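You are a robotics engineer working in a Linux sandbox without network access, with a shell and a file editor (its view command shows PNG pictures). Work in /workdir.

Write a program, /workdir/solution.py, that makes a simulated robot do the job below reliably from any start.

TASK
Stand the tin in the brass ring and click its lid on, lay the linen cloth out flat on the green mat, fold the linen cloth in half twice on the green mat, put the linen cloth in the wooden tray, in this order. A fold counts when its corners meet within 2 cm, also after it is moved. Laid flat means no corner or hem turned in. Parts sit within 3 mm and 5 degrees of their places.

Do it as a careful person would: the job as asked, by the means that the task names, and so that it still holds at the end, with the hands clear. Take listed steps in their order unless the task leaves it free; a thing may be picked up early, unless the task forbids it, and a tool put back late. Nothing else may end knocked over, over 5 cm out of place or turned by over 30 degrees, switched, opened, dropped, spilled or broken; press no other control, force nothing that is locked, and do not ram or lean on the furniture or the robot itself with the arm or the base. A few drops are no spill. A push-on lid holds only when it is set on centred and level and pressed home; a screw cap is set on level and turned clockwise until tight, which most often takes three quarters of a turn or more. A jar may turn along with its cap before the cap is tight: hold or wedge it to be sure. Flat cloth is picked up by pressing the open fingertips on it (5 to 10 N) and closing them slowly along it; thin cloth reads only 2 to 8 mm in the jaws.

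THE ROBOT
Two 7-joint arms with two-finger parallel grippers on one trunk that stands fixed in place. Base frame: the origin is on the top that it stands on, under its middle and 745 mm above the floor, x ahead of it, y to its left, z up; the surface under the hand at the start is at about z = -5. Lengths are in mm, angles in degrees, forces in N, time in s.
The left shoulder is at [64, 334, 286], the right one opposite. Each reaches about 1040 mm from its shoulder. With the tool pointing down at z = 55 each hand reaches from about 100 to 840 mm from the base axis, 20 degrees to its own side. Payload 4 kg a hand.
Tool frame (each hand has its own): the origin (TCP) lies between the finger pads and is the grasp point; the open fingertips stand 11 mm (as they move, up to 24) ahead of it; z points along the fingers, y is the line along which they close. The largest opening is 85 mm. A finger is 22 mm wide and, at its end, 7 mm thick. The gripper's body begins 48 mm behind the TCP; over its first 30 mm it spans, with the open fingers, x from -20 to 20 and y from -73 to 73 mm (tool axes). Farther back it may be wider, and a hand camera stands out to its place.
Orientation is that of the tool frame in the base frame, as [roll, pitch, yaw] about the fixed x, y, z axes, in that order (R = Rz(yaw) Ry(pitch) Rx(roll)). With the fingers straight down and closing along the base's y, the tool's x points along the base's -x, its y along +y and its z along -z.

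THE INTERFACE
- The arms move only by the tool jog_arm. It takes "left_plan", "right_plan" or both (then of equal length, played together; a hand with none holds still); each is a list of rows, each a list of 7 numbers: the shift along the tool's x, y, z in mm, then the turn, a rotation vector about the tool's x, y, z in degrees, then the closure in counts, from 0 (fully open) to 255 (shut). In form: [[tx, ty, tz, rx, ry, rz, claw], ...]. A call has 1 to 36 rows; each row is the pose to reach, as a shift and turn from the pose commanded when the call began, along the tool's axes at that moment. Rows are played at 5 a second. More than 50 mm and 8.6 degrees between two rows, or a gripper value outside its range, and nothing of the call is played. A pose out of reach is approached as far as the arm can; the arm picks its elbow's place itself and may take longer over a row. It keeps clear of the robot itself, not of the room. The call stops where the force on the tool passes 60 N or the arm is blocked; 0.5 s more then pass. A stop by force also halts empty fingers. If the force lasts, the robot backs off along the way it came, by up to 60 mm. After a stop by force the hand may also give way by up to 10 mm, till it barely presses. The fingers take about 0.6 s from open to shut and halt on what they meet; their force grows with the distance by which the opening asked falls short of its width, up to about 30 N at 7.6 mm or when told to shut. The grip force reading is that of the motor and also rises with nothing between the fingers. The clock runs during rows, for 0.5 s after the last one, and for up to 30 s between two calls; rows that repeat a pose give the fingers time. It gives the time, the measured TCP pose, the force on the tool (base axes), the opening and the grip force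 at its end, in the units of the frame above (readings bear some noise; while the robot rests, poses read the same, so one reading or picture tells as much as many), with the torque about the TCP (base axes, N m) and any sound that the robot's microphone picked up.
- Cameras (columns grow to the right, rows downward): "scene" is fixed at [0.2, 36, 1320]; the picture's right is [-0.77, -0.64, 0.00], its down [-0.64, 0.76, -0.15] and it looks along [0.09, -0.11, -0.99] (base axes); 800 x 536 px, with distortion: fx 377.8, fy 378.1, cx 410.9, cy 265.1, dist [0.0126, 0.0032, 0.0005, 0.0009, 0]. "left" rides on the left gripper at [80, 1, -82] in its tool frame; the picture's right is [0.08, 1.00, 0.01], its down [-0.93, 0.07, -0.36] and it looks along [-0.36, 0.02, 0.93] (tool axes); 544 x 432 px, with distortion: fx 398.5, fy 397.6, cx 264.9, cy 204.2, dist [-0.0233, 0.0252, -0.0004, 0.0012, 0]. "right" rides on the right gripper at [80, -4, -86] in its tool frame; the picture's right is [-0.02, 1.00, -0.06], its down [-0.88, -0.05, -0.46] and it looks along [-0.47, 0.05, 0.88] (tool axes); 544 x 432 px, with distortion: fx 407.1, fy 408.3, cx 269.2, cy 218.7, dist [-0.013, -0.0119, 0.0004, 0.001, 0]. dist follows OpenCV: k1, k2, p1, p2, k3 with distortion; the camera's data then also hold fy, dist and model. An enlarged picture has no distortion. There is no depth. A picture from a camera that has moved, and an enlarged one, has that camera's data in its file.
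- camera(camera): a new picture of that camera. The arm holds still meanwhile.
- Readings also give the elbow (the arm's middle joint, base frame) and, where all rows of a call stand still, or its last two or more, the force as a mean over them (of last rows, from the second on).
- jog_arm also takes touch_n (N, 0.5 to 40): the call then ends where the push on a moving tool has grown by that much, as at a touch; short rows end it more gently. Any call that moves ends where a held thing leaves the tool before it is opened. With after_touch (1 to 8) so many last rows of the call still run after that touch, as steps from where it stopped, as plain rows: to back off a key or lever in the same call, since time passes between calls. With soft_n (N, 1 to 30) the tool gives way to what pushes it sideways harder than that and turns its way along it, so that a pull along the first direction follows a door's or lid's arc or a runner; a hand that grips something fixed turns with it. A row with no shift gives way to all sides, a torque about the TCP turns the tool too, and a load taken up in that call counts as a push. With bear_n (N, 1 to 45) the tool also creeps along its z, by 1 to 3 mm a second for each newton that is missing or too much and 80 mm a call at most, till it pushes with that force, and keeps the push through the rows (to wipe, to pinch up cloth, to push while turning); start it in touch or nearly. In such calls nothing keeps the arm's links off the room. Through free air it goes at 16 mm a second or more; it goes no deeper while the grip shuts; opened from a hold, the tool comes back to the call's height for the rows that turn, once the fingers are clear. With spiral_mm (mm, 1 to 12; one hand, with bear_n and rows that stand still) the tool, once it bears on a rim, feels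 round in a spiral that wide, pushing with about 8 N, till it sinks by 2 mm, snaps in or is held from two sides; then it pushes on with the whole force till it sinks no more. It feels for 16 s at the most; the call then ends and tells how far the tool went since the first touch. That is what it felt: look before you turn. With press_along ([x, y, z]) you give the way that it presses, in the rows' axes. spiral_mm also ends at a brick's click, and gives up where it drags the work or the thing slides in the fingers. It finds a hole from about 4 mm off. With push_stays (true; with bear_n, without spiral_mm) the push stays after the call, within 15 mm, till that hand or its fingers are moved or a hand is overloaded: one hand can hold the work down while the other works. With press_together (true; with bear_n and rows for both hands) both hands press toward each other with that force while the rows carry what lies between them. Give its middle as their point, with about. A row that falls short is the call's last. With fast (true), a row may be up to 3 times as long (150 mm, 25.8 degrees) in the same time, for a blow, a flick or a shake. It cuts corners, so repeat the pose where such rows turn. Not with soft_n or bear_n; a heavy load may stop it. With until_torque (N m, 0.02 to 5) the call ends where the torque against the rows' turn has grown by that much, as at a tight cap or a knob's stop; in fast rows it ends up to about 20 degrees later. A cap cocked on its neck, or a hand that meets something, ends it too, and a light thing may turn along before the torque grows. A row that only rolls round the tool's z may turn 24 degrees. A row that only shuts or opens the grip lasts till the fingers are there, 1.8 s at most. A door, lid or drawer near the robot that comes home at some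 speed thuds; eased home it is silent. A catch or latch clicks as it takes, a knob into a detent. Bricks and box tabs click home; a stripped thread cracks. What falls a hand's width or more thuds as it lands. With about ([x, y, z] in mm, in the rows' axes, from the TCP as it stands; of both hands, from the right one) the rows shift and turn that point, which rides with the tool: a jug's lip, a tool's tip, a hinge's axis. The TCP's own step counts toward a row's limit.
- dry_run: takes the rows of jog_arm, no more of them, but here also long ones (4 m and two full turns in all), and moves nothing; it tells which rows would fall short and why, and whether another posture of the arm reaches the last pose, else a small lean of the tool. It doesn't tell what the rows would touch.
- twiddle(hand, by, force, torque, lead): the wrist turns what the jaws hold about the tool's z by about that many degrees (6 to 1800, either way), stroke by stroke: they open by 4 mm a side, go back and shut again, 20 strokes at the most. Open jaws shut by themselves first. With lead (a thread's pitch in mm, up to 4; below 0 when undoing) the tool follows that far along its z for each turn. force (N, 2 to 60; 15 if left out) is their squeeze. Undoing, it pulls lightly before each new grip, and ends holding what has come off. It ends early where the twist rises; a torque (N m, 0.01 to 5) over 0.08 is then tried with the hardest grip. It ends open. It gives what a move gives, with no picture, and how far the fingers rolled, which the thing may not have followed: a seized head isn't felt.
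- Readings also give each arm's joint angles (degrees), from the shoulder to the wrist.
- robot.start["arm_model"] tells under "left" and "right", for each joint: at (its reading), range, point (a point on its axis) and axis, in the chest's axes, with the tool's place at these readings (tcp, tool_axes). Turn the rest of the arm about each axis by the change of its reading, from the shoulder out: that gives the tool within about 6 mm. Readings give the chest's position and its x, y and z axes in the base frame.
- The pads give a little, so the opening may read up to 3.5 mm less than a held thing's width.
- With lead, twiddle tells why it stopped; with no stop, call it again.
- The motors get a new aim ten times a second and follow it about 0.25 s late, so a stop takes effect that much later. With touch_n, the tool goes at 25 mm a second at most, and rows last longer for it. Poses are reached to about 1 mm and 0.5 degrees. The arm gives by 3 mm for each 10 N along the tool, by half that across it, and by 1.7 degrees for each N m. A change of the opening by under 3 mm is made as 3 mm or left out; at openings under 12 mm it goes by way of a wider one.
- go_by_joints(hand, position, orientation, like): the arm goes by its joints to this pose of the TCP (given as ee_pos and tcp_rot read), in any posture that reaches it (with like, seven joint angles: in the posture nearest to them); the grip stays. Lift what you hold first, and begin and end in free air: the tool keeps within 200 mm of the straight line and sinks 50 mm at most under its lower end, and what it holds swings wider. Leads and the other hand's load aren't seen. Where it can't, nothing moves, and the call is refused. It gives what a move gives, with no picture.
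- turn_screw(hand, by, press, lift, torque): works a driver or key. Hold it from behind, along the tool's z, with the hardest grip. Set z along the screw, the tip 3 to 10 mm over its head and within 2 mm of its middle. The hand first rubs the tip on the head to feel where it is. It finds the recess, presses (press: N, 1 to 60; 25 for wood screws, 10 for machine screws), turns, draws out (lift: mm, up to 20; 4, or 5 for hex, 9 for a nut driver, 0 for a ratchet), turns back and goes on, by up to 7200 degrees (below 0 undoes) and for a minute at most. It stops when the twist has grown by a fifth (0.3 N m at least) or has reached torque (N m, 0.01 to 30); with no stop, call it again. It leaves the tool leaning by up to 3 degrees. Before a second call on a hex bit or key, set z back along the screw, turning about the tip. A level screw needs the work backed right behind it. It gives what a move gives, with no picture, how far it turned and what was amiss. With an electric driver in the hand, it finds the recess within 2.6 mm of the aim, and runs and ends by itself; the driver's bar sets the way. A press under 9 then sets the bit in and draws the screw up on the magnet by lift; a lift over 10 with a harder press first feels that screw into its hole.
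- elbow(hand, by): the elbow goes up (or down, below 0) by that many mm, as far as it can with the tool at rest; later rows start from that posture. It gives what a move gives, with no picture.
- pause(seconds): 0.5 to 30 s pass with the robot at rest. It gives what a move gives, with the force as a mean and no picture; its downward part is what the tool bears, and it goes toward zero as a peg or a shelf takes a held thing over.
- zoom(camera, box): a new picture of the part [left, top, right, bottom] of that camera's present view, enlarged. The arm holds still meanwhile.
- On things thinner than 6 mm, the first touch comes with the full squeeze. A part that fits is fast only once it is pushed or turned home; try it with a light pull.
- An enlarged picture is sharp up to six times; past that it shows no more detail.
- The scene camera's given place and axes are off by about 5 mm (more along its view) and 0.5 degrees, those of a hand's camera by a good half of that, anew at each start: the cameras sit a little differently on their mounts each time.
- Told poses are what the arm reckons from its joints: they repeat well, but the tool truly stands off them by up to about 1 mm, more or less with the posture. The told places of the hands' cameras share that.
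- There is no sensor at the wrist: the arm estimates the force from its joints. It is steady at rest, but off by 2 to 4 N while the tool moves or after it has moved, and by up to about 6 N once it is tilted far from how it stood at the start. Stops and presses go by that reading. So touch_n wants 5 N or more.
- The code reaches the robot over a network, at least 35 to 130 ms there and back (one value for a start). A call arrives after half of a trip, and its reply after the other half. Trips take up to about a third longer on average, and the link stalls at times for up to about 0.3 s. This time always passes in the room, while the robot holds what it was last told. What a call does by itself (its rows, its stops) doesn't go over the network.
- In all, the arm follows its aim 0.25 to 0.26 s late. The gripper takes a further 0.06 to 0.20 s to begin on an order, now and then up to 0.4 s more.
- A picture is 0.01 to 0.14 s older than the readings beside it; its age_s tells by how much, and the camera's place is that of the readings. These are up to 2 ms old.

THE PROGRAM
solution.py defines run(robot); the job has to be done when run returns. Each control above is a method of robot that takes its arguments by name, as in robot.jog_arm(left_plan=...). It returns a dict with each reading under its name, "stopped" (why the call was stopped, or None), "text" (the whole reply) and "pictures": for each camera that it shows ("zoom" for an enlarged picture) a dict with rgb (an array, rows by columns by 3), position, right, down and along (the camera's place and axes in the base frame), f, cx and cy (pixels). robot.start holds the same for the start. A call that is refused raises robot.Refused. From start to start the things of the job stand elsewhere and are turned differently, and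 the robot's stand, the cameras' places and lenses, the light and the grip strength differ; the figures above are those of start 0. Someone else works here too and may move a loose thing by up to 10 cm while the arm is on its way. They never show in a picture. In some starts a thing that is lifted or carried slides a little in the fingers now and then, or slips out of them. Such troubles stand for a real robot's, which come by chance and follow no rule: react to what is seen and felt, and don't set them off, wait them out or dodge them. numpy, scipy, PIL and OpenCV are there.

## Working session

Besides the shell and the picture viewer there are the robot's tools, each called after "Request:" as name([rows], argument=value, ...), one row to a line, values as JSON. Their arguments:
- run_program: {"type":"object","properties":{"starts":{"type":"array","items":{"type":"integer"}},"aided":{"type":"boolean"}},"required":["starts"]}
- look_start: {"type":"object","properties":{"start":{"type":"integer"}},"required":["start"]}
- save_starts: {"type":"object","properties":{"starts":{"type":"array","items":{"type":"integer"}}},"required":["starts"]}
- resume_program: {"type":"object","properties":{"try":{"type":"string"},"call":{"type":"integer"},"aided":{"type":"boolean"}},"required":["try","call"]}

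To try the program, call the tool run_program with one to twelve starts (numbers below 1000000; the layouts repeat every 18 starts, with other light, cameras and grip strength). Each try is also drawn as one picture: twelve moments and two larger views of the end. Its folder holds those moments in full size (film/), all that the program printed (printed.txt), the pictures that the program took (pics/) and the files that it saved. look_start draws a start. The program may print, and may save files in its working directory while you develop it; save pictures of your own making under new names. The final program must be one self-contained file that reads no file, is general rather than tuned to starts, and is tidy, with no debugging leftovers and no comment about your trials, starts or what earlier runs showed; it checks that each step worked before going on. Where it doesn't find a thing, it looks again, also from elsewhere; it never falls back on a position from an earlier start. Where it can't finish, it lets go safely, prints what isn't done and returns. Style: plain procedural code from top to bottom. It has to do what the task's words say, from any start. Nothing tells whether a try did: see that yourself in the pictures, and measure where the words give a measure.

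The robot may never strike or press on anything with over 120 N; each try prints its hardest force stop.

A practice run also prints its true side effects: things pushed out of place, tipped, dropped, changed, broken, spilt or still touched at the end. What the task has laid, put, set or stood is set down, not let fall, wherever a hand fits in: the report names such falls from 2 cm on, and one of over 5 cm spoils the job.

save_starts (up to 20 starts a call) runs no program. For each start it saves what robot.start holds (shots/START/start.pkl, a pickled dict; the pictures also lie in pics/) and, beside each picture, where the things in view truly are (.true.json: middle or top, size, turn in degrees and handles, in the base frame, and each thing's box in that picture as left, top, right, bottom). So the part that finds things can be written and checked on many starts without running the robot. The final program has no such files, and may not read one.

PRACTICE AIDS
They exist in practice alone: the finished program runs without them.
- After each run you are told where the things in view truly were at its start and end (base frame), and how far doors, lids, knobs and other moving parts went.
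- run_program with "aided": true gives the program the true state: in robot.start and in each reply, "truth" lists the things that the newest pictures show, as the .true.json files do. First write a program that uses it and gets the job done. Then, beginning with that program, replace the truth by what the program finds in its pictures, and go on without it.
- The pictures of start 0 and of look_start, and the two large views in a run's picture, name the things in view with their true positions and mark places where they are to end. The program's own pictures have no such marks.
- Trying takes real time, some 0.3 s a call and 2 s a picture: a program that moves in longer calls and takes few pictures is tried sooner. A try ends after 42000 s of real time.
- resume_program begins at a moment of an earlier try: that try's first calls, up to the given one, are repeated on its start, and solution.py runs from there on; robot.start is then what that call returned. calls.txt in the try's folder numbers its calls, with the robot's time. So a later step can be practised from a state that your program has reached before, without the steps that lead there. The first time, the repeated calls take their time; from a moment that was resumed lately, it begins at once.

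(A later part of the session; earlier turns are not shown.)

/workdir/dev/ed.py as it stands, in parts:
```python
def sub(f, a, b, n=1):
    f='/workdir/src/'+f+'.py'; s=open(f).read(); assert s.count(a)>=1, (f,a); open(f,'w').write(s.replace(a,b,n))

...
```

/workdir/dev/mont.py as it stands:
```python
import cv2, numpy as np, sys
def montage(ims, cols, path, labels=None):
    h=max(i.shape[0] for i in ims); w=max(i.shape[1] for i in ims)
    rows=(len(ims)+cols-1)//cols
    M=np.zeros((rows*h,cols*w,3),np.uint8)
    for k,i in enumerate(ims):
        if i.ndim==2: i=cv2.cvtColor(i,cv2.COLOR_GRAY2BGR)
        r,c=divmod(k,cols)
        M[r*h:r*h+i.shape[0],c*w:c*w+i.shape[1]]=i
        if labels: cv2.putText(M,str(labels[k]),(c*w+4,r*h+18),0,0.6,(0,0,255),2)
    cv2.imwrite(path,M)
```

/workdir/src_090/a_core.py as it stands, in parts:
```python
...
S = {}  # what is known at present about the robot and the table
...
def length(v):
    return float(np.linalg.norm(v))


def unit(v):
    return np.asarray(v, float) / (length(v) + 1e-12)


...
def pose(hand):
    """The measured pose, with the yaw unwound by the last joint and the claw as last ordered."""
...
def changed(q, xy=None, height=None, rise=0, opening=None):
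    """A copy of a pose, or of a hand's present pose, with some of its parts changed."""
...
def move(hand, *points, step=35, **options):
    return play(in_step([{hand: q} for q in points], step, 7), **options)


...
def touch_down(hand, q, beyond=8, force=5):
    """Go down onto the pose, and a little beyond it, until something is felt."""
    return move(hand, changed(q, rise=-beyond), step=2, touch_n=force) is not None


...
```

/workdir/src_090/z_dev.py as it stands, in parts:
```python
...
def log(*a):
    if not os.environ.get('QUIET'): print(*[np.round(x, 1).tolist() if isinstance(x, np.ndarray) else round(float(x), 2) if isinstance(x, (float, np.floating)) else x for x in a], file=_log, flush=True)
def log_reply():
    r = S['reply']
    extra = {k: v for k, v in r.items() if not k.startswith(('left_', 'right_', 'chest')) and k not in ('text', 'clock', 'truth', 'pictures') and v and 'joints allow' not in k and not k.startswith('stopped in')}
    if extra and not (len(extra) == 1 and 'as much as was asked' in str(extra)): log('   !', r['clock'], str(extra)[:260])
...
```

```bash
cd /workdir; cat src/b_vision.py; grep -n "z0'\] *[-+]\?=" src/*.py
```

```text
# ---------------------------------------------------------------- pictures

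def reframed(picture, origin, axes):
    """The picture with its camera's place and axes carried out of the frame given."""
    turned = {key: axes @ picture[key] for key in ('right', 'down', 'along')}
    return dict(picture, position=origin + axes @ picture['position'], **turned)


def with_mount_error(shot, error):
    """A hand camera's picture, with the camera shifted and turned on its bracket."""
    axes = tool_axes(shot['pose'])
    turn = Rotation.from_rotvec(axes @ error[3:], degrees=True).as_matrix()
    return reframed(shot, shot['position'] + axes @ error[:3] - turn @ shot['position'], turn)


def snap(hand='right'):
    """A new picture from a hand's camera."""
    reply = S['robot'].camera(camera=hand)
    shot = with_mount_error(dict(reply['pictures'][hand], pose=pose(hand)), S['mount error'] * (hand == 'right'))
    log_shot(shot, reply)
    return shot


def view_pose(xy, height, yaw, lean):
    """A pose of the right hand whose camera looks at xy from above, with about this lean, or None."""
    mount = S['mount']
    ray = unit(mount['along'] - .12 * mount['down'])
    q = np.array([0, 0, 0, yaw, 0, 0, 0.])
    aim = tool_axes(q) @ ray
    upright = -unit(aim[:2]) * np.degrees(np.arccos(-aim[2]))
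    for slant in (0, 4, -4, 8, -8, 12, -12, 16, -16, 20, -20, 25, -25, 30):
        q[4:6] = upright + lean + unit(xy - FOOT['right']) * slant
        aim = tool_axes(q) @ ray
        q[:3] = lifted(xy, S['z0']) + aim * height / aim[2] - tool_axes(q) @ mount['position']
        if in_reach('right', q):
            return q
    return None


def look_at(xy, height, turn=0, lean=(0, 0)):
    """Take the right hand's camera over xy, its picture's top toward the mat's front, and take a picture."""
    for extra in (0, -20, 20, -45, 45, -90):
        q = view_pose(xy, height, heading(-S['v']) % 360 + turn + extra, lean)
        if q is not None:
            if length((pose('right') - q)[:6]) > 3 or S['claw']['right']:
                jump('right', q)
            return snap()
    raise GiveUp('the camera cannot be taken to where it has to look')


def project(picture, points):
    d = np.asarray(points, float) - picture['position']
    depth = np.maximum(d @ picture['along'], 1)
    x, y = d @ picture['right'] / depth, d @ picture['down'] / depth
    if picture.get('dist') is not None:
        k1, k2, p1, p2, k3 = picture['dist']
        r = np.minimum(x * x + y * y, 3)
        grown = 1 + k1 * r + k2 * r * r + k3 * r ** 3
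        x, y = x * grown + 2 * p1 * x * y + p2 * (r + 2 * x * x), y * grown + p1 * (r + 2 * y * y) + 2 * p2 * x * y
    return np.stack([picture['cx'] + picture['f'] * x, picture['cy'] + picture.get('fy', picture['f']) * y], -1)


def sample(picture, xy, z):
    """The logarithm of the colours at a 2D array of points on a level plane, and which of them are in view."""
    pixels = np.float32(project(picture, lifted(xy, z)))
    seen = ((pixels > 1) & (pixels < np.array(picture['rgb'].shape[1::-1]) - 2)).all(-1)
    rgb = cv2.remap(np.float32(picture['rgb']), pixels, None, cv2.INTER_LINEAR, borderMode=cv2.BORDER_REPLICATE)
    return np.log(rgb + 8), seen


def shadow(picture, points, z):
    """Where points appear on the level plane z."""
    eye, points = np.asarray(picture['position']), np.asarray(points, float)
    return (eye + (points - eye) * ((eye[2] - z) / np.maximum(eye[2] - points[..., 2], 20))[..., None])[..., :2]


def covered(view, points):
    """The cells of a plan view inside the convex hull of these points."""
    cells = np.clip((np.asarray(points) - view['grid'][0, 0]) / view['step'], -9000, 9000)
    mask = np.zeros(view['seen'].shape, np.uint8)
    return cv2.fillConvexPoly(mask, cv2.convexHull(np.int32(np.round(cells))), 1) > 0


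def cells(view, points):
    ij = np.int32(np.round((np.asarray(points) - view['grid'][0, 0]) / view['step']))
    ij = np.clip(ij, 0, len(view['grid']) - 1)
    return ij[..., 1], ij[..., 0]


def plan_view(picture, middle, half, z, step=1):
    """The picture redrawn as seen from straight above, with its own hand's fingers counted as not seen."""
    ticks = np.arange(-half, half + 1, step, dtype=float)
    grid = np.stack(np.meshgrid(ticks, ticks), -1) + middle
    colour, seen = sample(picture, grid, z)
    view = dict(picture=picture, grid=grid, step=step, z=z, colour=blur(colour, .8), seen=seen)
    if 'pose' in picture:
        q = picture['pose']
        for side in (-1, 1):
            finger = np.array([[x, side * y, d] for x in (-15, 15) for y in (39, 66) for d in (-50, 14)])
            view['seen'] &= ~covered(view, shadow(picture, q[:3] + finger @ tool_axes(q).T, z))
    return view


def blur(image, sigma):
    return cv2.GaussianBlur(np.float32(image), (0, 0), sigma)


def grown(mask, by):
    """The mask widened by so many cells, or narrowed if that is below zero."""
    if by < 0:
        return ~grown(~mask, -by)
    return cv2.distanceTransform(np.uint8(~mask), cv2.DIST_L2, 5) <= by


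def largest(mask):
    count, labels, stats, _ = cv2.connectedComponentsWithStats(np.uint8(mask))
    return labels == 1 + np.argmax(stats[1:, cv2.CC_STAT_AREA]) if count > 1 else mask


def outline(view, mask):
    """The outline of a mask, anticlockwise, with a point at every step."""
    points = max(cv2.findContours(np.uint8(mask), cv2.RETR_EXTERNAL, cv2.CHAIN_APPROX_NONE)[0], key=len)[:, 0]
    if cv2.contourArea(points, True) < 0:
        points = points[::-1]
    points = ndimage.gaussian_filter1d(np.float64(points), 1.2, axis=0, mode='wrap')
    points = np.vstack([points, points[:1]])
    run = np.r_[0, np.cumsum(np.linalg.norm(np.diff(points, axis=0), axis=1))]
    even = np.stack([np.interp(np.arange(run[-1]), run, points[:, k]) for k in (0, 1)], -1)
    return view['grid'][0, 0] + even * view['step']


def fit_rectangle(points, angles, slack):
    """The rectangle whose sides run through most outline points: (middle, angle, size, share of points on it)."""
    middle, best = (points.min(0) + points.max(0)) / 2, None
    for angle in angles:
        sides, share = [], 0
        for normal in way(angle + np.array([0, 180, 90, 270])):
            reach = (points - middle) @ normal
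            votes = ndimage.gaussian_filter1d(np.float64(np.bincount(np.int32(reach[reach > 10] + .5))), slack,
                                              mode='constant')
            sides.append(np.argmax(votes))
            share += votes.max() * 2.5 * slack / len(points)
        if best is None or share > best[3]:
            shift = way(angle) * (sides[0] - sides[1]) / 2 + way(angle + 90) * (sides[2] - sides[3]) / 2
            best = middle + shift, angle, np.array([sides[0] + sides[1], sides[2] + sides[3]], float), share
    return best


def corners_of(middle, angle, size):
    halves = np.array([[1, 1], [-1, 1], [-1, -1], [1, -1]]) * size / 2
    return middle + halves @ way(np.array([angle, angle + 90]))


# ---------------------------------------------------------------- the mat, the tray and the round things

GREEN, RED = np.float32([-.65, 1, -.35]), np.float32([.85, -2.1, 1.25])

MAT_SIZE = np.array([960, 680])
TRAY_FLOOR, TRAY_RIM, TRAY_WALL = 6, 24, 6.5

# For each round thing: the usual height of its top over the mat and the mix of colours in which it stands out.
ROUND = {'ring': (18, [-1, 2, 0]), 'tin': (36, [0, 1, 0]), 'lid': (18, RED), 'lid on the tin': (40, RED)}


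def find_round(name, picture):
    """Where a round thing appears at its usual height: (xy, radius), or None."""
    height, mix = ROUND[name]
    z = S['z0'] + height
    middle = shadow(picture, picture['position'] + picture['along'] * 100, z)
    view = plan_view(picture, middle, int(min(.9 * (picture['position'][2] - z), 380)), z, 1.5)
    image = view['colour'] @ np.float32(mix)

    def around(radius):
        return np.array([np.roll(image, -np.int32(np.round(d[::-1] * radius / 1.5)), (0, 1))
                         for d in way(np.arange(0, 360, 22.5))])

    best = 0
    inside = grown(view['seen'], -20)
    for radius in (27, 29.5, 32, 34.5) if name == 'ring' else (24.5, 27, 29.5):
        if name == 'ring':
            steps = around(radius) - np.maximum(around(radius - 6), around(radius + 6))
        else:
            steps = (np.minimum(around(radius - 5), around(radius - 9) + .2)
                     - np.maximum(around(radius + 5), around(radius + 13)))
        score = np.sort(steps, 0)[2:7].mean(0) * inside
        if score.max() > best:
            best, xy, found = score.max(), view['grid'][np.unravel_index(score.argmax(), score.shape)], radius
    log('    round', name, round(float(best), 2))
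    kind = name.split()[0]
    S['clearest'][kind] = max(best, S['clearest'].get(kind, 0))
    return fit_circle(name, picture, xy, found) if best > np.clip(.55 * S['clearest'][kind], .1, .18) else None


def fit_circle(name, picture, xy, radius):
    """Fit the ring's bright top, the tin's rim or the circle that is printed on the lid."""
    rays = way(np.arange(0, 360, 5.))
    share, sigma, order = {'ring': (1, 25, 2), 'tin': (1, 7, 1)}.get(name, (.85, 7, 2))
    radius *= share
    for span in (4, .8):
        radii = radius + np.arange(-18, 18, .1)
        colour, _ = sample(picture, xy + rays[:, None] * radii[:, None], S['z0'] + ROUND[name][0])
        profile = colour @ ROUND['ring'][1] if name == 'ring' else colour[..., 1]
        answer = -ndimage.gaussian_filter1d(profile - profile.mean(), sigma, axis=1, order=order, truncate=5)
        answer = np.sqrt(np.maximum(answer, 0))
        ticks = np.linspace(-span, span, 17)
        trials = np.stack(np.meshgrid(ticks, ticks, ticks), -1).reshape(-1, 3)
        columns = np.int32(180.5 + 10 * (trials[:, :2] @ rays.T + trials[:, 2:]))
        best = trials[answer[np.arange(len(rays)), columns].sum(1).argmax()]
        xy, radius = xy + best[:2], radius + best[2]
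    return xy, radius / share


def find_mat(picture, share):
    """The direction of the green mat's long sides and the points of the mat that are in view, or None."""
    view = plan_view(picture, np.array([150., -50.]), 900, S['z0'], 3)
    green = view['colour'][..., 1] - view['colour'][..., 0]
    near = view['seen'] & (np.linalg.norm(view['grid'] - [150, -50], axis=-1) < 200)
    mat, rest = np.percentile(green[near], 60), np.percentile(green[view['seen']], 45)
    glaring = view['colour'][..., 0] > np.log(252)
    mask = grown(grown(view['seen'] & ~glaring & (green > rest + share * (mat - rest)), -4), 4)
    mask &= largest(grown(mask, 12))
    if mat - rest < .08 or mask.sum() * view['step'] ** 2 < 150000:
        return None
    angle = fit_rectangle(outline(view, grown(grown(mask, 20), -20)), np.arange(0, 90, .5), 4)[1]
    points = view['grid'][mask]
    angle = max(angle, angle + 90, key=lambda a: np.std(points @ way(a)))
    size = np.ptp(np.percentile(points @ way(np.array([angle, angle + 90])).T, [.3, 99.7], axis=0), axis=0)
    return (angle, points) if np.abs(size / MAT_SIZE - .98).max() < .07 else None


def find_mat_edge(picture, point, outward):
    """The exact line of one of the mat's edges near a guess: a point on it and its outward direction."""
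    along, out = np.arange(-260, 261, 4.)[:, None, None], np.arange(-45, 46.)
    best = -1
    for angle in heading(outward) + np.arange(-2, 2.1, .25):
        colour, seen = sample(picture, point + along * way(angle + 90) + out[:, None] * way(angle), S['z0'])
        drop = -ndimage.gaussian_filter1d(colour[..., 1] - colour[..., 0], 1.5, axis=1, order=1)
        drop = (np.clip(drop, -.1, .1) * seen).sum(0)
        if drop.max() > best:
            best, line = drop.max(), (point + out[drop.argmax()] * way(angle), way(angle))
    return line


def find_tray(picture, ring):
    """The rectangle of the tray's rim, or None. It is the patch of wood in which the ring stands."""
    view = plan_view(picture, ring, 340, S['z0'] + TRAY_RIM)
    tint = view['colour'] @ np.float32([[1, 0], [-1, 1], [0, -1]])
    away = np.linalg.norm(view['grid'] - ring, axis=-1)
    wood = np.median(tint[(away > 40) & (away < 60)], axis=0)
    for tolerance in (.16, .12, .09, .07, .2):
        mask = view['seen'] & ((np.linalg.norm((tint - wood) * [1, .6], axis=-1) < tolerance) | (tint[..., 0] > wood[0]))
        mask = largest(grown(grown(ndimage.binary_fill_holes(grown(mask, 2) | (away < 38)), -52), 50))
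        if mask.sum() < 30000:
            continue
        middle, angle, size, share = fit_rectangle(outline(view, mask), np.arange(0, 90, .5), 1.5)
        if size[0] < size[1]:
            angle, size = angle + 90, size[::-1]
        if way(angle) @ (middle - ring) < 0:
            angle += 180
        ring_to_end = size[0] / 2 - way(angle) @ (middle - ring)
        log('    tray', tolerance, middle.round(), angle, size, round(share, 2), round(ring_to_end))
        if share > .4 and 30 < ring_to_end < 56 and 1.26 < size[0] / size[1] < 1.35:
            return middle, angle, size
    return None


src/c_tin.py:25:    S['z0'] = pose('right')[2] - tip_ahead(0)
```

View /workdir/runs/090_start215/film.png

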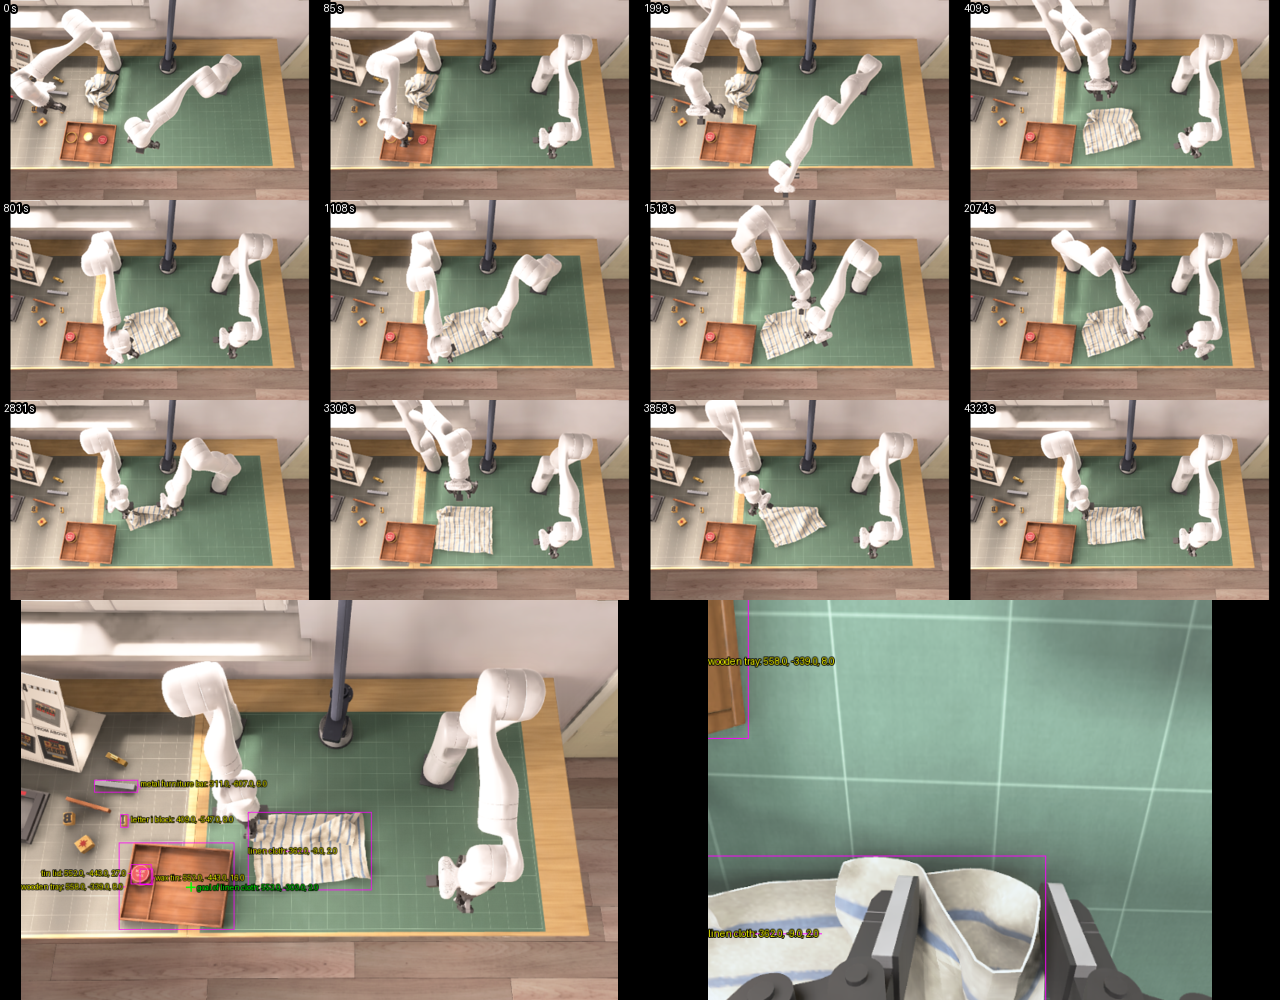

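```bash
cd /workdir; sed -n 1,110p src/c_tin.py; grep -E "put down l.*\[4(49|50|51)\.[0-9], (399|400|401)" runs/090_start215/log.txt | cut -c1-100
```

```text
# ---------------------------------------------------------------- getting to know the table

def survey_mat():
    """Find the mat with the scene camera and feel for its height."""
    park('left')
    for aside in (0, 25, -25):
        picture = S['robot'].camera(camera='scene')['pictures']['scene']
        found = find_mat(picture, .6) or find_mat(picture, .8) or find_mat(picture, .4)
        if found:
            break
        jump('right', np.array([*FOOT['right'] + way(aside) * 460, 300, 180 + aside, 0, 0, 0]))
    else:
        raise GiveUp('the green mat was not found')
    angle, points = found
    S['v'] = way(wrap(angle + 90, 180))
    S['u'] = way(heading(S['v']) + 90)
    S['back'], S['front'] = np.percentile(points @ S['v'], [.3, 99.7])
    S['end'], S['far end'] = np.percentile(points @ S['u'], [.3, 99.7])
    bare = spot(S['end'] + 300, -200)
    q = tip_pose(bare, 0, middle_yaw('right', bare), 0)
    jump('right', changed(q, height=150))
    move('right', changed(q, rise=40), changed(q, rise=22), step=25)
    if not touch_down('right', q, beyond=25):
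        raise GiveUp('the mat was not felt')
    S['z0'] = pose('right')[2] - tip_ahead(0)
    log('mat', heading(S['u']), S['front'], S['end'], S['z0'])


def search(name, guesses):
    """Look for a round thing at the places given, and then all over the table's reachable part."""
    elsewhere = [spot(S['end'] + along, out) for along in (-50, 250, -250) for out in (-130, -380)]
    for xy in list(guesses) + elsewhere:
        found = find_round(name, look_at(xy, 420))
        if found is not None:
            return found[0]
    raise GiveUp('the %s was not found' % name)


def locate(name, guess):
    """The middle and the radius of a round thing, measured from close above it."""
    for _ in range(4):
        found = find_round(name, look_at(guess, 230))
        if found is not None and length(found[0] - guess) < 15:
            log('  at', name, *found); log_truth('wax tin', 'tin lid')
            return found
        guess = search(name, [guess]) if found is None else found[0]
    raise GiveUp('the %s could not be made out' % name)


def calibrate_camera():
    """Find how the right hand's camera sits on its bracket from views of the ring and the lid from several sides."""
    for _ in range(3):
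        ring = search('ring', [])
        sights = []
        for height, turn, aside in ((520, 0, 80), (230, 0, 60), (230, -90, 0), (230, -180, 60), (420, -180, 80)):
            shot = look_at(ring + S['u'] * aside, height, turn)
            sights += [(shot, k, found[0]) for k, name in enumerate(('ring', 'lid'))
                       if (found := find_round(name, shot)) is not None]
        z = S['z0'] + ROUND['ring'][0]
        start = [np.median([xy for _, k, xy in sights if k == n] or [ring], axis=0) for n in (0, 1)]
        sights = [(shot, k, xy) for shot, k, xy in sights if length(xy - start[k]) < 25]

        def misfit(x):
            places = x[6:].reshape(2, 3)
            off = [(project(with_mount_error(shot, x[:6]), places[k]) - project(shot, lifted(xy, z)))
                   * (shot['position'][2] - z) / shot['f'] / .5 for shot, k, xy in sights]
            return np.concatenate([*off, x[:3] / 3, x[3:6] / .3, (places[:, 2] - z) / 2])

        fit = least_squares(misfit, np.r_[np.zeros(6), lifted(start, z).ravel()], loss='soft_l1')
        fit = least_squares(misfit, fit.x, loss='cauchy', f_scale=2)
        log('calibration', len(sights), fit.x[:6].round(2).tolist(), fit.x[6:], fit.fun[:-8] / 2)
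        if len(sights) >= 5 and np.percentile(np.abs(fit.fun), 90) < 4:
            S['mount error'] = fit.x[:6]
            break
    S['ring'] = ring


def survey_tray(mark):
    """Measure the tray and its large bay, going by the round thing that marks the ring's place."""
    for height, turn in ((420, 0), (460, -30), (380, -90), (420, 30), (500, 0)):
        shot = look_at(S['ring'] + S['u'] * 105 + S['v'] * 15, height, turn)
        ring = find_round(mark, shot)
        tray = None if ring is None else find_tray(shot, ring[0])
        if tray is not None:
            middle, angle, size = tray
            small_bay = 2 * (size[0] / 2 - way(angle) @ (middle - ring[0])) - TRAY_WALL
            S['ring'], S['tray'] = ring[0], tray
            S['bay'] = middle + way(angle) * small_bay / 2, angle, size - [small_bay, 0] - 2 * TRAY_WALL
            log('bay', *S['bay'], truth('wooden tray', 'top'))
            return
        S['ring'] = search(mark, [S['ring']])
    raise GiveUp('the tray was not found')


def survey_edges():
    """Measure the mat's front edge and its end with the hand camera."""
    tray_end = (corners_of(*S['tray']) @ S['u']).max()
    edge, end = spot(tray_end + 200, 0), spot(S['end'], -450)
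    edge, S['v'] = find_mat_edge(look_at(edge - S['v'] * 120, 480), edge, S['v'])
    S['u'] = way(heading(S['v']) + 90)
    end = find_mat_edge(look_at(end + S['v'] * 90, 480), end, -S['u'])[0]
    S['front'], S['end'] = edge @ S['v'], end @ S['u']
    log('mat', heading(S['u']), S['front'], S['end'], S['z0'])


def feel_table_edge():
    """Feel with the left hand how far the table reaches beyond the mat."""
    q = hold_pose('left', spot(S['work'], 62), -12, heading(S['u']) + 90)
    jump('left', changed(q, height=135))
    move('left', q)
put down l t 483.5 rt 566 call 196 [450.0, 400.4, 233.1, 100.0, -0.0, 0.2, 0.0] F [1.6, -2.0, -1.1] 
put down l t 650.2 rt 737 call 270 [449.9, 400.0, 234.5, 100.2, 0.2, 0.2, 0.0] F [0.6, -0.2, -1.3] w
put down l t 821.2 rt 931 call 344 [450.1, 399.9, 236.1, 100.0, 0.1, 0.0, 0.0] F [-0.4, -0.8, -0.8] 
put down l t 1745.7 rt 2020 call 722 [450.2, 399.6, 236.0, 214.5, -0.1, 0.0, 0.0] F [0.9, -0.9, -0.9
put down l t 2081.3 rt 2246 call 872 [449.6, 399.8, 240.4, 219.6, 0.2, 0.1, 0.0] F [1.1, -0.3, 0.9] 
put down l t 2412.0 rt 2473 call 1022 [449.9, 400.0, 243.0, 217.4, 0.0, -0.0, 0.0] F [0.9, -1.6, 0.5
put down l t 3868.6 rt 4655 call 1565 [449.9, 400.6, 244.0, 100.1, 0.0, 0.0, 0.0] F [2.6, -0.1, -1.6
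```

```bash
cd /workdir; head -14 runs/090_start215/calls.txt; for d in runs/0[6-9]*_start*; do [ -f $d/log.txt ] || continue; a=$(grep -m1 "^mat" $d/log.txt | awk '{print $5}'); b=$(grep -m1 "^bay" $d/log.txt | sed -E "s/.*'top': \[[^,]*, [^,]*, ([^]]*)\].*/\1/"); [ -n "$a" ] && echo "$a $b $d"; done | awk '{d=$1-$2+6; printf "%.1f %s\n", d, $3}' | sort -n | awk '{a[NR]=$0} END {print NR; for(i=1;i<=5;i++) print a[i]; for(i=NR-8;i<=NR;i++) print a[i]}'
```

```text
1 3.2 s go_by_joints
2 3.3 s camera
3 11.4 s go_by_joints
4 12.8 s jog_arm
5 14.4 s jog_arm
6 16.8 s jog_arm
7 18.2 s jog_arm
8 21.0 s go_by_joints
9 22.6 s jog_arm
10 22.7 s camera
11 24.6 s go_by_joints
12 24.7 s camera
13 28.4 s go_by_joints
14 28.5 s camera
60
-1.4 runs/087_start206
-1.1 runs/090_start218
-1.0 runs/063_start145
-1.0 runs/079_start188
-0.8 runs/078_start145
0.2 runs/078_start179
0.2 runs/079_start190
0.2 runs/079_start197
0.3 runs/079_start187
0.4 runs/090_start210
0.6 runs/063_start150
0.6 runs/063_start151
0.7 runs/087_start205
11.8 runs/090_start215
```

```bash
cd /workdir; sed -n 105,270p src/c_tin.py; cat dev/ed.py
```

```text
def feel_table_edge():
    """Feel with the left hand how far the table reaches beyond the mat."""
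    q = hold_pose('left', spot(S['work'], 62), -12, heading(S['u']) + 90)
    jump('left', changed(q, height=135))
    move('left', q)
    felt = move('left', changed(q, q[:2] - S['v'] * 70), step=2, touch_n=5)
    edge = tip_place(pose('left')) @ S['v'] - 11
    move('left', q, changed(q, height=135))
    if not felt:
        raise GiveUp('the table\'s edge was not felt')
    log('NOTE edge %.0f' % (edge - S['front']))
    if edge < S['front'] + 5:
        S['front'] = edge - 11
    S['table edge'] = edge - S['front']


# ---------------------------------------------------------------- the tin and its lid

def tray_walls():
    """Points along the tray's walls and its divider."""
    points = []
    for box in (corners_of(*S['tray']), corners_of(*S['bay'])):
        points += [np.linspace(a, b, 60) for a, b in zip(box, np.roll(box, 1, 0))]
    return np.concatenate(points)


def plan_transfer(xy, radius, obstacles):
    """Poses to take a round thing and to hold it level over the ring, with room for the fingers at both."""
    gap = 2 * radius + 16
    options = []
    for tilt in range(-24, 25, 2):
        for end_yaw in S['tray'][1] + 180 * np.arange(-2, 3):
            ends = [tip_pose(S['ring'], height, end_yaw, 2 * radius, way(end_yaw) * tilt) for height in (15, 130)]
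            if not all(in_reach('right', q) and posture('right', q)[3] > 28 for q in ends):
                continue
            for turn in range(-90, 91, 10):
                yaw = end_yaw + turn
                if not all(in_reach('right', tip_pose(xy, height, yaw, gap, way(yaw) * tilt)) for height in (0, 130)):
                    continue
                off = np.abs((obstacles - xy) @ way(np.array([yaw, yaw + 90])).T) - [11, gap / 2 + 12]
                room = off.max(1).min()
                options.append((abs(tilt) + abs(turn) / 10 + 3 * max(6 - room, 0) + abs(end_yaw - 180) / 60,
                                yaw, end_yaw, tilt))
    if not options:
        raise GiveUp('the ring is out of reach')
    return (gap, *min(options)[1:])


def press(force, **options):
    q = pose('right')
    play({'right': [q] * 8}, bear_n=force, press_along=(tool_axes(q).T @ [0, 0, -1]).tolist(), **options)


def pick_round(name, xy, radius, plan, grip_height, floor):
    """Grip a round thing so high above its foot; where `floor` is None, feel for what it stands on."""
    gap, yaw, _, tilt = plan
    down = tip_pose(xy, floor or 0, yaw, gap, way(yaw) * tilt)
    jump('right', changed(down, rise=115, opening=85))
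    move('right', changed(down, rise=55, opening=85))
    still = find_round(name, snap())
    if still is None or length(still[0] - xy) > 12:
        log('moved', still)
        return False
    move('right', changed(down, rise=42), step=5)
    if floor is None:
        touch_down('right', down)
        floor = pose('right')[2] - down[2]
        if floor > TRAY_RIM + 2:
            return False
        height = max(min(floor, TRAY_FLOOR + 3) + grip_height, floor + 1.5)
    elif move('right', changed(down, rise=13), step=5, touch_n=12):
        return False
    else:
        height = floor + grip_height
    grip = tip_pose(xy, height, yaw, 2 * radius, way(yaw) * tilt)
    play({'right': [changed(grip, opening=w) for w in (gap, gap, 2 * radius + 6, 2 * radius, 2 * radius - 12)]})
    log_hand('gripped %.1f' % floor, 'right')
    return abs(opening('right') - 2 * radius) < 7


def seat_round(radius, plan, grip_height, seat):
    """Carry the held thing to the ring and set it down there. True if it went down to its seat."""
    _, _, yaw, tilt = plan
    home = changed(tip_pose(S['ring'], seat + grip_height, yaw, 2 * radius, way(yaw) * tilt), opening=2 * radius - 12)
    over = changed(home, rise=max(TRAY_RIM + 8 - seat, 16))
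    up, width = changed('right', rise=over[2] - pose('right')[2]), opening('right')
    if move('right', up, step=10) or move('right', over, changed(home, rise=16), step=5, touch_n=15):
        return False
    touch_down('right', home)
    log_hand('touched %.1f' % (pose('right')[2] - home[2]), 'right')
    if 4 < pose('right')[2] - home[2] < 16 and opening('right') > width - 3:
        press(8, spiral_mm=7)
        log_hand('seated %.1f' % (pose('right')[2] - home[2]), 'right')
        S['ring'] = S['ring'] + (pose('right') - home)[:2]
    return pose('right')[2] - home[2] < 4 and opening('right') > width - 3


def take_to_ring(name, xy, radius, obstacles, grip_height, seat):
    """Take a round thing to its seat in the ring. One that is there already is lifted and seated anew."""
    inside = length(xy - S['ring']) < 20
    obstacles = np.vstack([obstacles, *S['snags'], *([] if inside else circle(S['ring'], radius + 4, 0)[:, :2])])
    plan = plan_transfer(xy, radius, obstacles[np.linalg.norm(obstacles - xy, axis=1) > radius])
    log('take', name, *plan)
    picked = pick_round(name, xy, radius, plan, grip_height, seat if inside else None)
    if not picked:
        S['snags'].append(xy + way(plan[1] + 90) * (radius + 12))
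    seated = picked and seat_round(radius, plan, grip_height, seat)
    if S['claw']['right'] > claw(plan[0]) + 1:
        play({'right': [changed('right', opening=w) for w in (2 * radius + 4, plan[0], plan[0])]})
    return seated


def stand_tin_in_ring():
    xy, radius = locate('tin', search('tin', [S['tray'][0]]))
    for attempt in range(8):
        if length(xy - S['ring']) > 60:
            if attempt:
                survey_tray('ring')
            S['ring'] = locate('ring', S['ring'])[0]
        lid = search('lid', [S['tray'][0]])
        obstacles = np.vstack([tray_walls(), lid + way(np.arange(0, 360, 10)) * (radius + 2)])
        seated = take_to_ring('tin', xy, radius, obstacles, 15, TRAY_FLOOR)
        xy = locate('tin', S['ring'] if seated else xy)[0]
        if seated and length(xy - S['ring']) < 7:
            return
    raise GiveUp('the tin would not go into the ring')


def locate_lid(guess):
    """The lid as (name, middle, radius); the name tells whether it lies on the tin."""
    xy = search('lid', [guess])
    name = 'lid on the tin' if length(xy - S['ring']) < 20 else 'lid'
    return (name, *locate(name, xy))


def press_lid_home(xy, radius, seat):
    """Press on the lid's middle with the shut fingertips, harder and harder. True once it clicks."""
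    _, _, yaw, tilt = plan_transfer(xy, radius, tray_walls())
    top = tip_pose(xy, seat + 11, yaw, 0, way(yaw) * tilt)
    jump('right', changed(top, rise=80))
    move('right', changed(top, rise=18))
    touch_down('right', top)
    for force in (15, 30, 45):
        press(force)
        log_hand('pressed %.1f' % (pose('right')[2] - top[2]), 'right')
        if 'snap' in S['heard']:
            return True
    return False


def click_lid_on():
    S['heard'] = ''
    name, xy, radius = locate_lid(S['tray'][0])
    seat = TRAY_FLOOR + .79 * radius
    for attempt in range(8):
        if attempt and length(xy - S['ring']) > 60 and length(locate('tin', S['ring'])[0] - S['ring']) > 7:
            survey_tray('tin')
        seated = take_to_ring(name, xy, radius, tray_walls(), 1.5, seat)
        name, xy, _ = locate_lid(S['ring'])
        if seated and name == 'lid on the tin' and press_lid_home(xy, radius, seat):
            return
    raise GiveUp('the lid would not click on')


def sub(f, a, b, n=1):
    f='/workdir/src/'+f+'.py'; s=open(f).read(); assert s.count(a)>=1, (f,a); open(f,'w').write(s.replace(a,b,n))

def between(f,a,b,new):
    f='/workdir/src/'+f+'.py'; s=open(f).read(); i=s.index(a); j=s.index(b,i) if b else len(s); open(f,'w').write(s[:i]+new+s[j:])
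```

```bash
cd /workdir; cat > dev/e38.py <<'EOF'
from ed import sub, between
sub('a_core', '''                                             like=joints.tolist())
        log_reply()
''', '''                                             like=joints.tolist())
        S['pressed'][hand] = 0
        log_reply()
''')
sub('a_core', '''def park(hand):''', '''def feel(hand, goal):
    """Go toward the pose until something is felt twice at the same place. False if nothing is."""
    last = None
    for _ in range(8):
        if move(hand, goal, step=2, touch_n=5) is None:
            break
        q = pose(hand)
        log('felt', q[:3])
        if last is not None and length((q - last)[:3]) < 2:
            return True
        last = q
        move(hand, q + np.r_[unit((q - goal)[:3]) * 10, np.zeros(4)])
    return False


def park(hand):''')
sub('c_tin', "if not touch_down('right', q, beyond=25):", "if not feel('right', changed(q, rise=-25)):")
sub('c_tin', "felt = move('left', changed(q, q[:2] - S['v'] * 70), step=2, touch_n=5)", "felt = feel('left', changed(q, q[:2] - S['v'] * 70))")
EOF
cd dev && python3 e38.py && cd .. && for d in runs/090_start*; do echo $d; grep -A8 "^AT air" $d/log.txt | grep -E "^CLOTH|gap|true" | cut -c1-150; done | head -120; cat dev/lib.py | head -60
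```

```text
runs/090_start202
CLOTH 0.11 top 197 [[129, 49, 35], [128, 58, 34], [129, -275, 33], [128, -279, 37]]
CLOTH 0.5 top 16 [[56, 23, -4], [61, 32, -3], [72, -303, 8], [63, -306, 2]]
NOTE excess [0.0, 2.0] wavy 3 blunt 2 gap 11
CLOTH 0.12 top 198 [[145, -274, 35], [146, -276, 32], [124, 59, 33], [122, 56, 32]]
CLOTH 0.47 top 28 [[68, -302, 3], [70, -304, 4], [59, 32, -4], [54, 31, -7]]
NOTE excess [-7.0, -5.0] wavy 5 blunt 4 gap 6
CLOTH 0.11 top 198 [[126, 55, 33], [139, -276, 37], [140, -274, 33], [137, 56, 37]]
CLOTH 0.49 top 16 [[52, 32, -6], [67, -301, 0], [71, -300, 5], [57, 30, 10]]
NOTE excess [1.0, 0.0] wavy 4 blunt 3 gap 17
runs/090_start210
CLOTH 0.1 top 199 [[150, -272, 30], [112, 43, 35], [112, 51, 35], [128, -275, 34]]
CLOTH 0.5 top 34 [[75, -299, 10], [51, 28, -4], [30, 35, -1], [69, -293, 1]]
NOTE excess [2.0, 1.0] wavy 8 blunt 8 gap 22
CLOTH 0.12 top 197 [[150, 56, 36], [135, 55, 34], [121, -274, 39], [145, -266, 33]]
CLOTH 0.48 top 26 [[58, 33, 14], [53, 30, -3], [59, -302, 5], [71, -293, 10]]
NOTE excess [-5.0, -0.0] wavy 4 blunt 1 gap 18
runs/090_start211
CLOTH 0.11 top 199 [[156, -276, 35], [146, 52, 35], [118, 54, 32], [132, -276, 33]]
CLOTH 0.5 top 13 [[70, -306, 1], [59, 27, -2], [51, 30, -6], [70, -303, 0]]
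NOTE excess [1.0, -1.0] wavy 3 blunt 3 gap 9
runs/090_start212
CLOTH 0.09 top 198 [[133, 57, 34], [123, 55, 36], [125, -276, 32], [142, -270, 32]]
CLOTH 0.49 top 14 [[60, 29, -4], [52, 33, -4], [67, -303, 0], [71, -300, 10]]
NOTE excess [-1.0, 2.0] wavy 3 blunt 4 gap 11
runs/090_start213
CLOTH 0.1 top 200 [[142, 48, 34], [137, -279, 35], [151, -278, 33], [150, 55, 35]]
CLOTH 0.51 top 15 [[64, 27, -4], [84, -305, 1], [90, -305, 3], [70, 31, 5]]
NOTE excess [-0.0, 2.0] wavy 2 blunt 3 gap 12
runs/090_start214
CLOTH 0.12 top 196 [[117, 51, 30], [117, 53, 32], [116, -273, 38], [132, -276, 36]]
CLOTH 0.48 top 28 [[62, 25, -2], [57, 28, -8], [65, -300, 2], [66, -304, 10]]
NOTE excess [-4.0, -5.0] wavy 6 blunt 2 gap 9
CLOTH 0.11 top 200 [[125, 53, 38], [124, 52, 32], [128, -275, 40], [143, -276, 38]]
CLOTH 0.49 top 15 [[57, 25, -2], [61, 26, -7], [61, -304, 1], [64, -303, 13]]
NOTE excess [-4.0, 2.0] wavy 5 blunt 2 gap 12
runs/090_start215
runs/090_start216
CLOTH 0.1 top 204 [[138, -280, 34], [104, 52, 40], [111, 50, 36], [139, -280, 36]]
CLOTH 0.5 top 30 [[69, -299, 0], [25, 33, -4], [49, 28, -4], [74, -305, 0]]
NOTE excess [3.0, -4.0] wavy 5 blunt 6 gap 24
CLOTH 0.09 top 202 [[131, -282, 36], [134, -278, 36], [130, 53, 34], [111, 50, 32]]
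CLOTH 0.51 top 16 [[67, -307, 2], [74, -305, 4], [59, 26, -4], [58, 23, -12]]
NOTE excess [-1.0, -2.0] wavy 3 blunt 4 gap 9
runs/090_start217
CLOTH 0.1 top 198 [[130, -277, 32], [123, 51, 28], [121, 57, 30], [132, -275, 32]]
CLOTH 0.5 top 16 [[69, -301, 0], [26, 21, -6], [60, 29, -4], [72, -299, 0]]
NOTE excess [-2.0, 0.0] wavy 3 blunt 2 gap 35
runs/090_start218
CLOTH 0.1 top 200 [[146, -272, 33], [120, 55, 30], [120, 59, 33], [142, -265, 42]]
CLOTH 0.5 top 14 [[69, -304, 1], [58, 32, -3], [58, 34, 0], [71, -295, 1]]
NOTE excess [-1.0, -1.0] wavy 3 blunt 4 gap 9
CLOTH 0.1 top 198 [[131, -272, 33], [118, 57, 33], [107, 53, 32], [126, -279, 34]]
CLOTH 0.5 top 18 [[70, -289, 2], [54, 39, -16], [30, 35, -23], [67, -285, 1]]
NOTE excess [-5.0, 7.0] wavy 4 blunt 1 gap 25
CLOTH 0.1 top 198 [[140, -272, 33], [141, -275, 32], [133, 57, 33], [126, 57, 31]]
CLOTH 0.49 top 14 [[67, -300, 3], [73, -303, 4], [59, 30, 1], [57, 27, -13]]
NOTE excess [-2.0, -3.0] wavy 3 blunt 1 gap 15
runs/090_start219
CLOTH 0.12 top 197 [[170, 53, 31], [183, -277, 33], [197, -271, 33], [181, 55, 36]]
CLOTH 0.5 top 11 [[96, 29, -3], [111, -306, 0], [113, -304, 1], [94, 29, 11]]
NOTE excess [1.0, -2.0] wavy 3 blunt 3 gap 14
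CLOTH 0.11 top 197 [[194, -273, 34], [193, -270, 33], [188, 57, 41], [172, 52, 31]]
CLOTH 0.49 top 22 [[109, -301, 1], [112, -298, 1], [89, 32, 18], [94, 29, -4]]
NOTE excess [3.0, -5.0] wavy 5 blunt 6 gap 23
CLOTH 0.11 top 198 [[160, 54, 32], [159, 54, 33], [162, -280, 32], [180, -273, 34]]
CLOTH 0.49 top 14 [[95, 25, -5], [62, 25, -8], [79, -309, 0], [108, -300, 14]]
NOTE excess [-2.0, -5.0] wavy 3 blunt 6 gap 33
runs/090_start221
CLOTH 0.1 top 198 [[129, 53, 32], [142, -277, 31], [156, -278, 33], [130, 54, 31]]
CLOTH 0.5 top 12 [[54, 32, -4], [70, -302, 0], [72, -307, 1], [62, 31, 3]]
NOTE excess [-0.0, -2.0] wavy 4 blunt 1 gap 10
import os,glob,json,sys
os.environ['OFFLINE']='1'
sys.path.insert(0,'/workdir/dev')
from mont import montage
for _f in sorted(glob.glob('/workdir/src/*.py')): exec(compile(open(_f).read(),_f,'exec'))
def things(st):
    return sum([json.load(open(f'/workdir/shots/{st%18}/pics/000_{c}.true.json'))['things'] for c in('scene','left','right')],[])+[dict(name='green mat',top=[240,153,-4],size=[960,680],yaw=102)]
def thing(st,name,key='centre'): return [t for t in things(st) if t['name']==name and key in t][0]
def load(f):
    d=pickle.load(open(f,'rb')); S.update(d['S']); pic=d['pic']
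    for k in ('position','right','down','along'): pic[k]=np.asarray(pic[k],float)
    if 'pose' not in pic and d.get('cam')=='right':
        S['reply']=d['last']; S['claw']={'left':0,'right':0}; pic['pose']=pose('right')
    d['start']=int(f.split('start')[1].split('/')[0]); d['label']=f.split('start')[1].replace('/snap',' ')[:-4]
    return d
def snaps(pat,tags=None):
    for f in sorted(glob.glob(f'/workdir/runs/{pat}/snap*.pkl')):
        d=load(f)
        if tags is None or d['tag'] in tags.split(','): yield d
def bgr(view): return np.uint8(np.clip(np.exp(view['colour'])-8,0,255))[...,::-1].copy()
_fc=find_cloth
def find_cloth(pic,middle=None): return _fc(pic if middle is None else mat_view(pic))
```

```bash
cd /workdir; cat dev/x29.py dev/variants.txt dev/b.sh dev/t48.py; cat dev/t41.py dev/t44.py; ls -la /tmp/ds.pkl
```

```text
def variant():
    n = len([d for d in os.listdir('/workdir/runs') if d[:3].isdigit() and int(d[:3]) >= ARGS[0] and os.path.exists('/workdir/runs/%s/film.png' % d)])
    V = eval(open('/workdir/dev/variants.txt').read())[n]; log('VARIANT', V); return V
def see(tag):
    log('AT', tag); log_zoom((tip_place(pose('left')) + tip_place(pose('right'))) / 2 + S['u'] * 50, 230, 60)
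def run(robot):
    V = variant()
    resume(robot, '/workdir/runs/%s.pkl' % V['s']); S['leeway'] = 99
    src = open('/workdir/src/f_fold.py').read()
    line = [l for l in src.split('\n') if '(.86, half - 25)' in l][0]
    src = src.replace(line, """    for path in PATHS(half):
        carry([at(rest + unit(air - rest) * d, across, height) for d, height in path], STEP); see(path[-1])""")
    src = src.replace("    for path in PATHS", "    see('air')\n    for path in PATHS")
    for a, b in V.get('r', []):
        assert a in src, a
        src = src.replace(a, b)
    globals().update(PATHS=eval('lambda h: ' + V['p']), STEP=V.get('step', 18))
    exec(src, globals())
    cloth = look_at_cloth(spot(S['work'], -200), 570); corners = four_sides(cloth)[0]
    S['side'] = side_lengths(corners).mean()
    fold_once(corners)
[dict(s='087_start206/snap52', p='[[(186,h-25)],[(140,104)],[(95,65)],[(50,25)],[(26,8),(0,6)],[(100,100),(170,h+15),(216,h+15)],[(186,h-25),(50,25),(26,8),(0,6)]]'),
]
#!/bin/sh
# usage: b.sh xN state args
cd /workdir; (cat src/*.py; echo "STATE='/workdir/runs/$2.pkl'; ARGS=($3,)"; cat dev/$1.py dev/guard.py) > solution.py
import glob,sys,numpy as np
for r in sum([sorted(glob.glob(f'/workdir/runs/{p}_*')) for p in sys.argv[1].split(',')],[]):
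    tag=None; order=None
    for l in open(r+'/log.txt'):
        if l.startswith('VARIANT'): print(r[-12:],l[8:].strip())
        elif l.startswith('down l') and not order: order=[np.argmax(P[:,:2]@d) for d in ([-1,1],[-1,-1],[1,-1],[1,1])]
        elif l.startswith(('AT','FOLD')): tag=l.strip().replace('np.float64','')[:22]
        elif l.startswith(('CRASH','MISHAP')) or 'Error' in l: print(l.strip())
        elif l.startswith('CLOTH'):
            P=np.array(eval(l[l.index('[['):]))
            if tag: Q=P[order]; print('  ',tag.ljust(22),'L2',Q[1],'L1-L2',Q[0]-Q[1],'| L3',Q[2],'L4-L3',Q[3]-Q[2])
            tag=None
from ds import *
D=[]
for e in entries('053,055,063,078,079,086'):
    d,cloth,P=get(e)
    if cloth is None or P is None: continue
    keep={k:cloth[k] for k in ('edge','hidden','picture','z')}
    D.append(dict(e=e,label=d['label'],cloth=keep,P=P,S={k:S[k] for k in ('u','v','z0','side','front','work')}))
pickle.dump(D,open('/tmp/ds.pkl','wb')); print(len(D))
import collections; print(collections.Counter(x['e'][2] for x in D))
import os; os.environ['QUIET']='1'
from lib import *
D=pickle.load(open('/tmp/ds.pkl','rb'))
rows=[]
for x in D:
    if x['e'][2] not in sys.argv[1].split(',') or x['e'][0].split('/')[-1]<sys.argv[2]: continue
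    S.update(x['S']); cloth=x['cloth']; c,w,b=four_sides(cloth)
    k=np.argmax(c@(S['u']+(-1 if x['e'][2].startswith(('two','one')) else 1)*S['v']))
    c=np.roll(c,-k,0); b=np.roll(b,-k)
    P=x['P']; G=np.linalg.norm(P[:,None]-P,axis=-1).max(); G2=np.linalg.norm(P[:,None,:2]-P[:,:2],axis=-1).max()
    rows.append((x['e'][2],G,x['label'].ljust(8)+' %s G%3d/%3d'%(x['e'][2].ljust(4),G,G2)+' ex %s w %.1f b %s z %s'%((side_lengths(c)-S['side']/2).round().astype(int),w,b.round().astype(int),(P[:,2]-P[:,2].min()).round().astype(int))))
for r in sorted(rows): print(r[2])
-rw-r--r-- 1 agent agent 138797669 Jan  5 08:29 /tmp/ds.pkl
```

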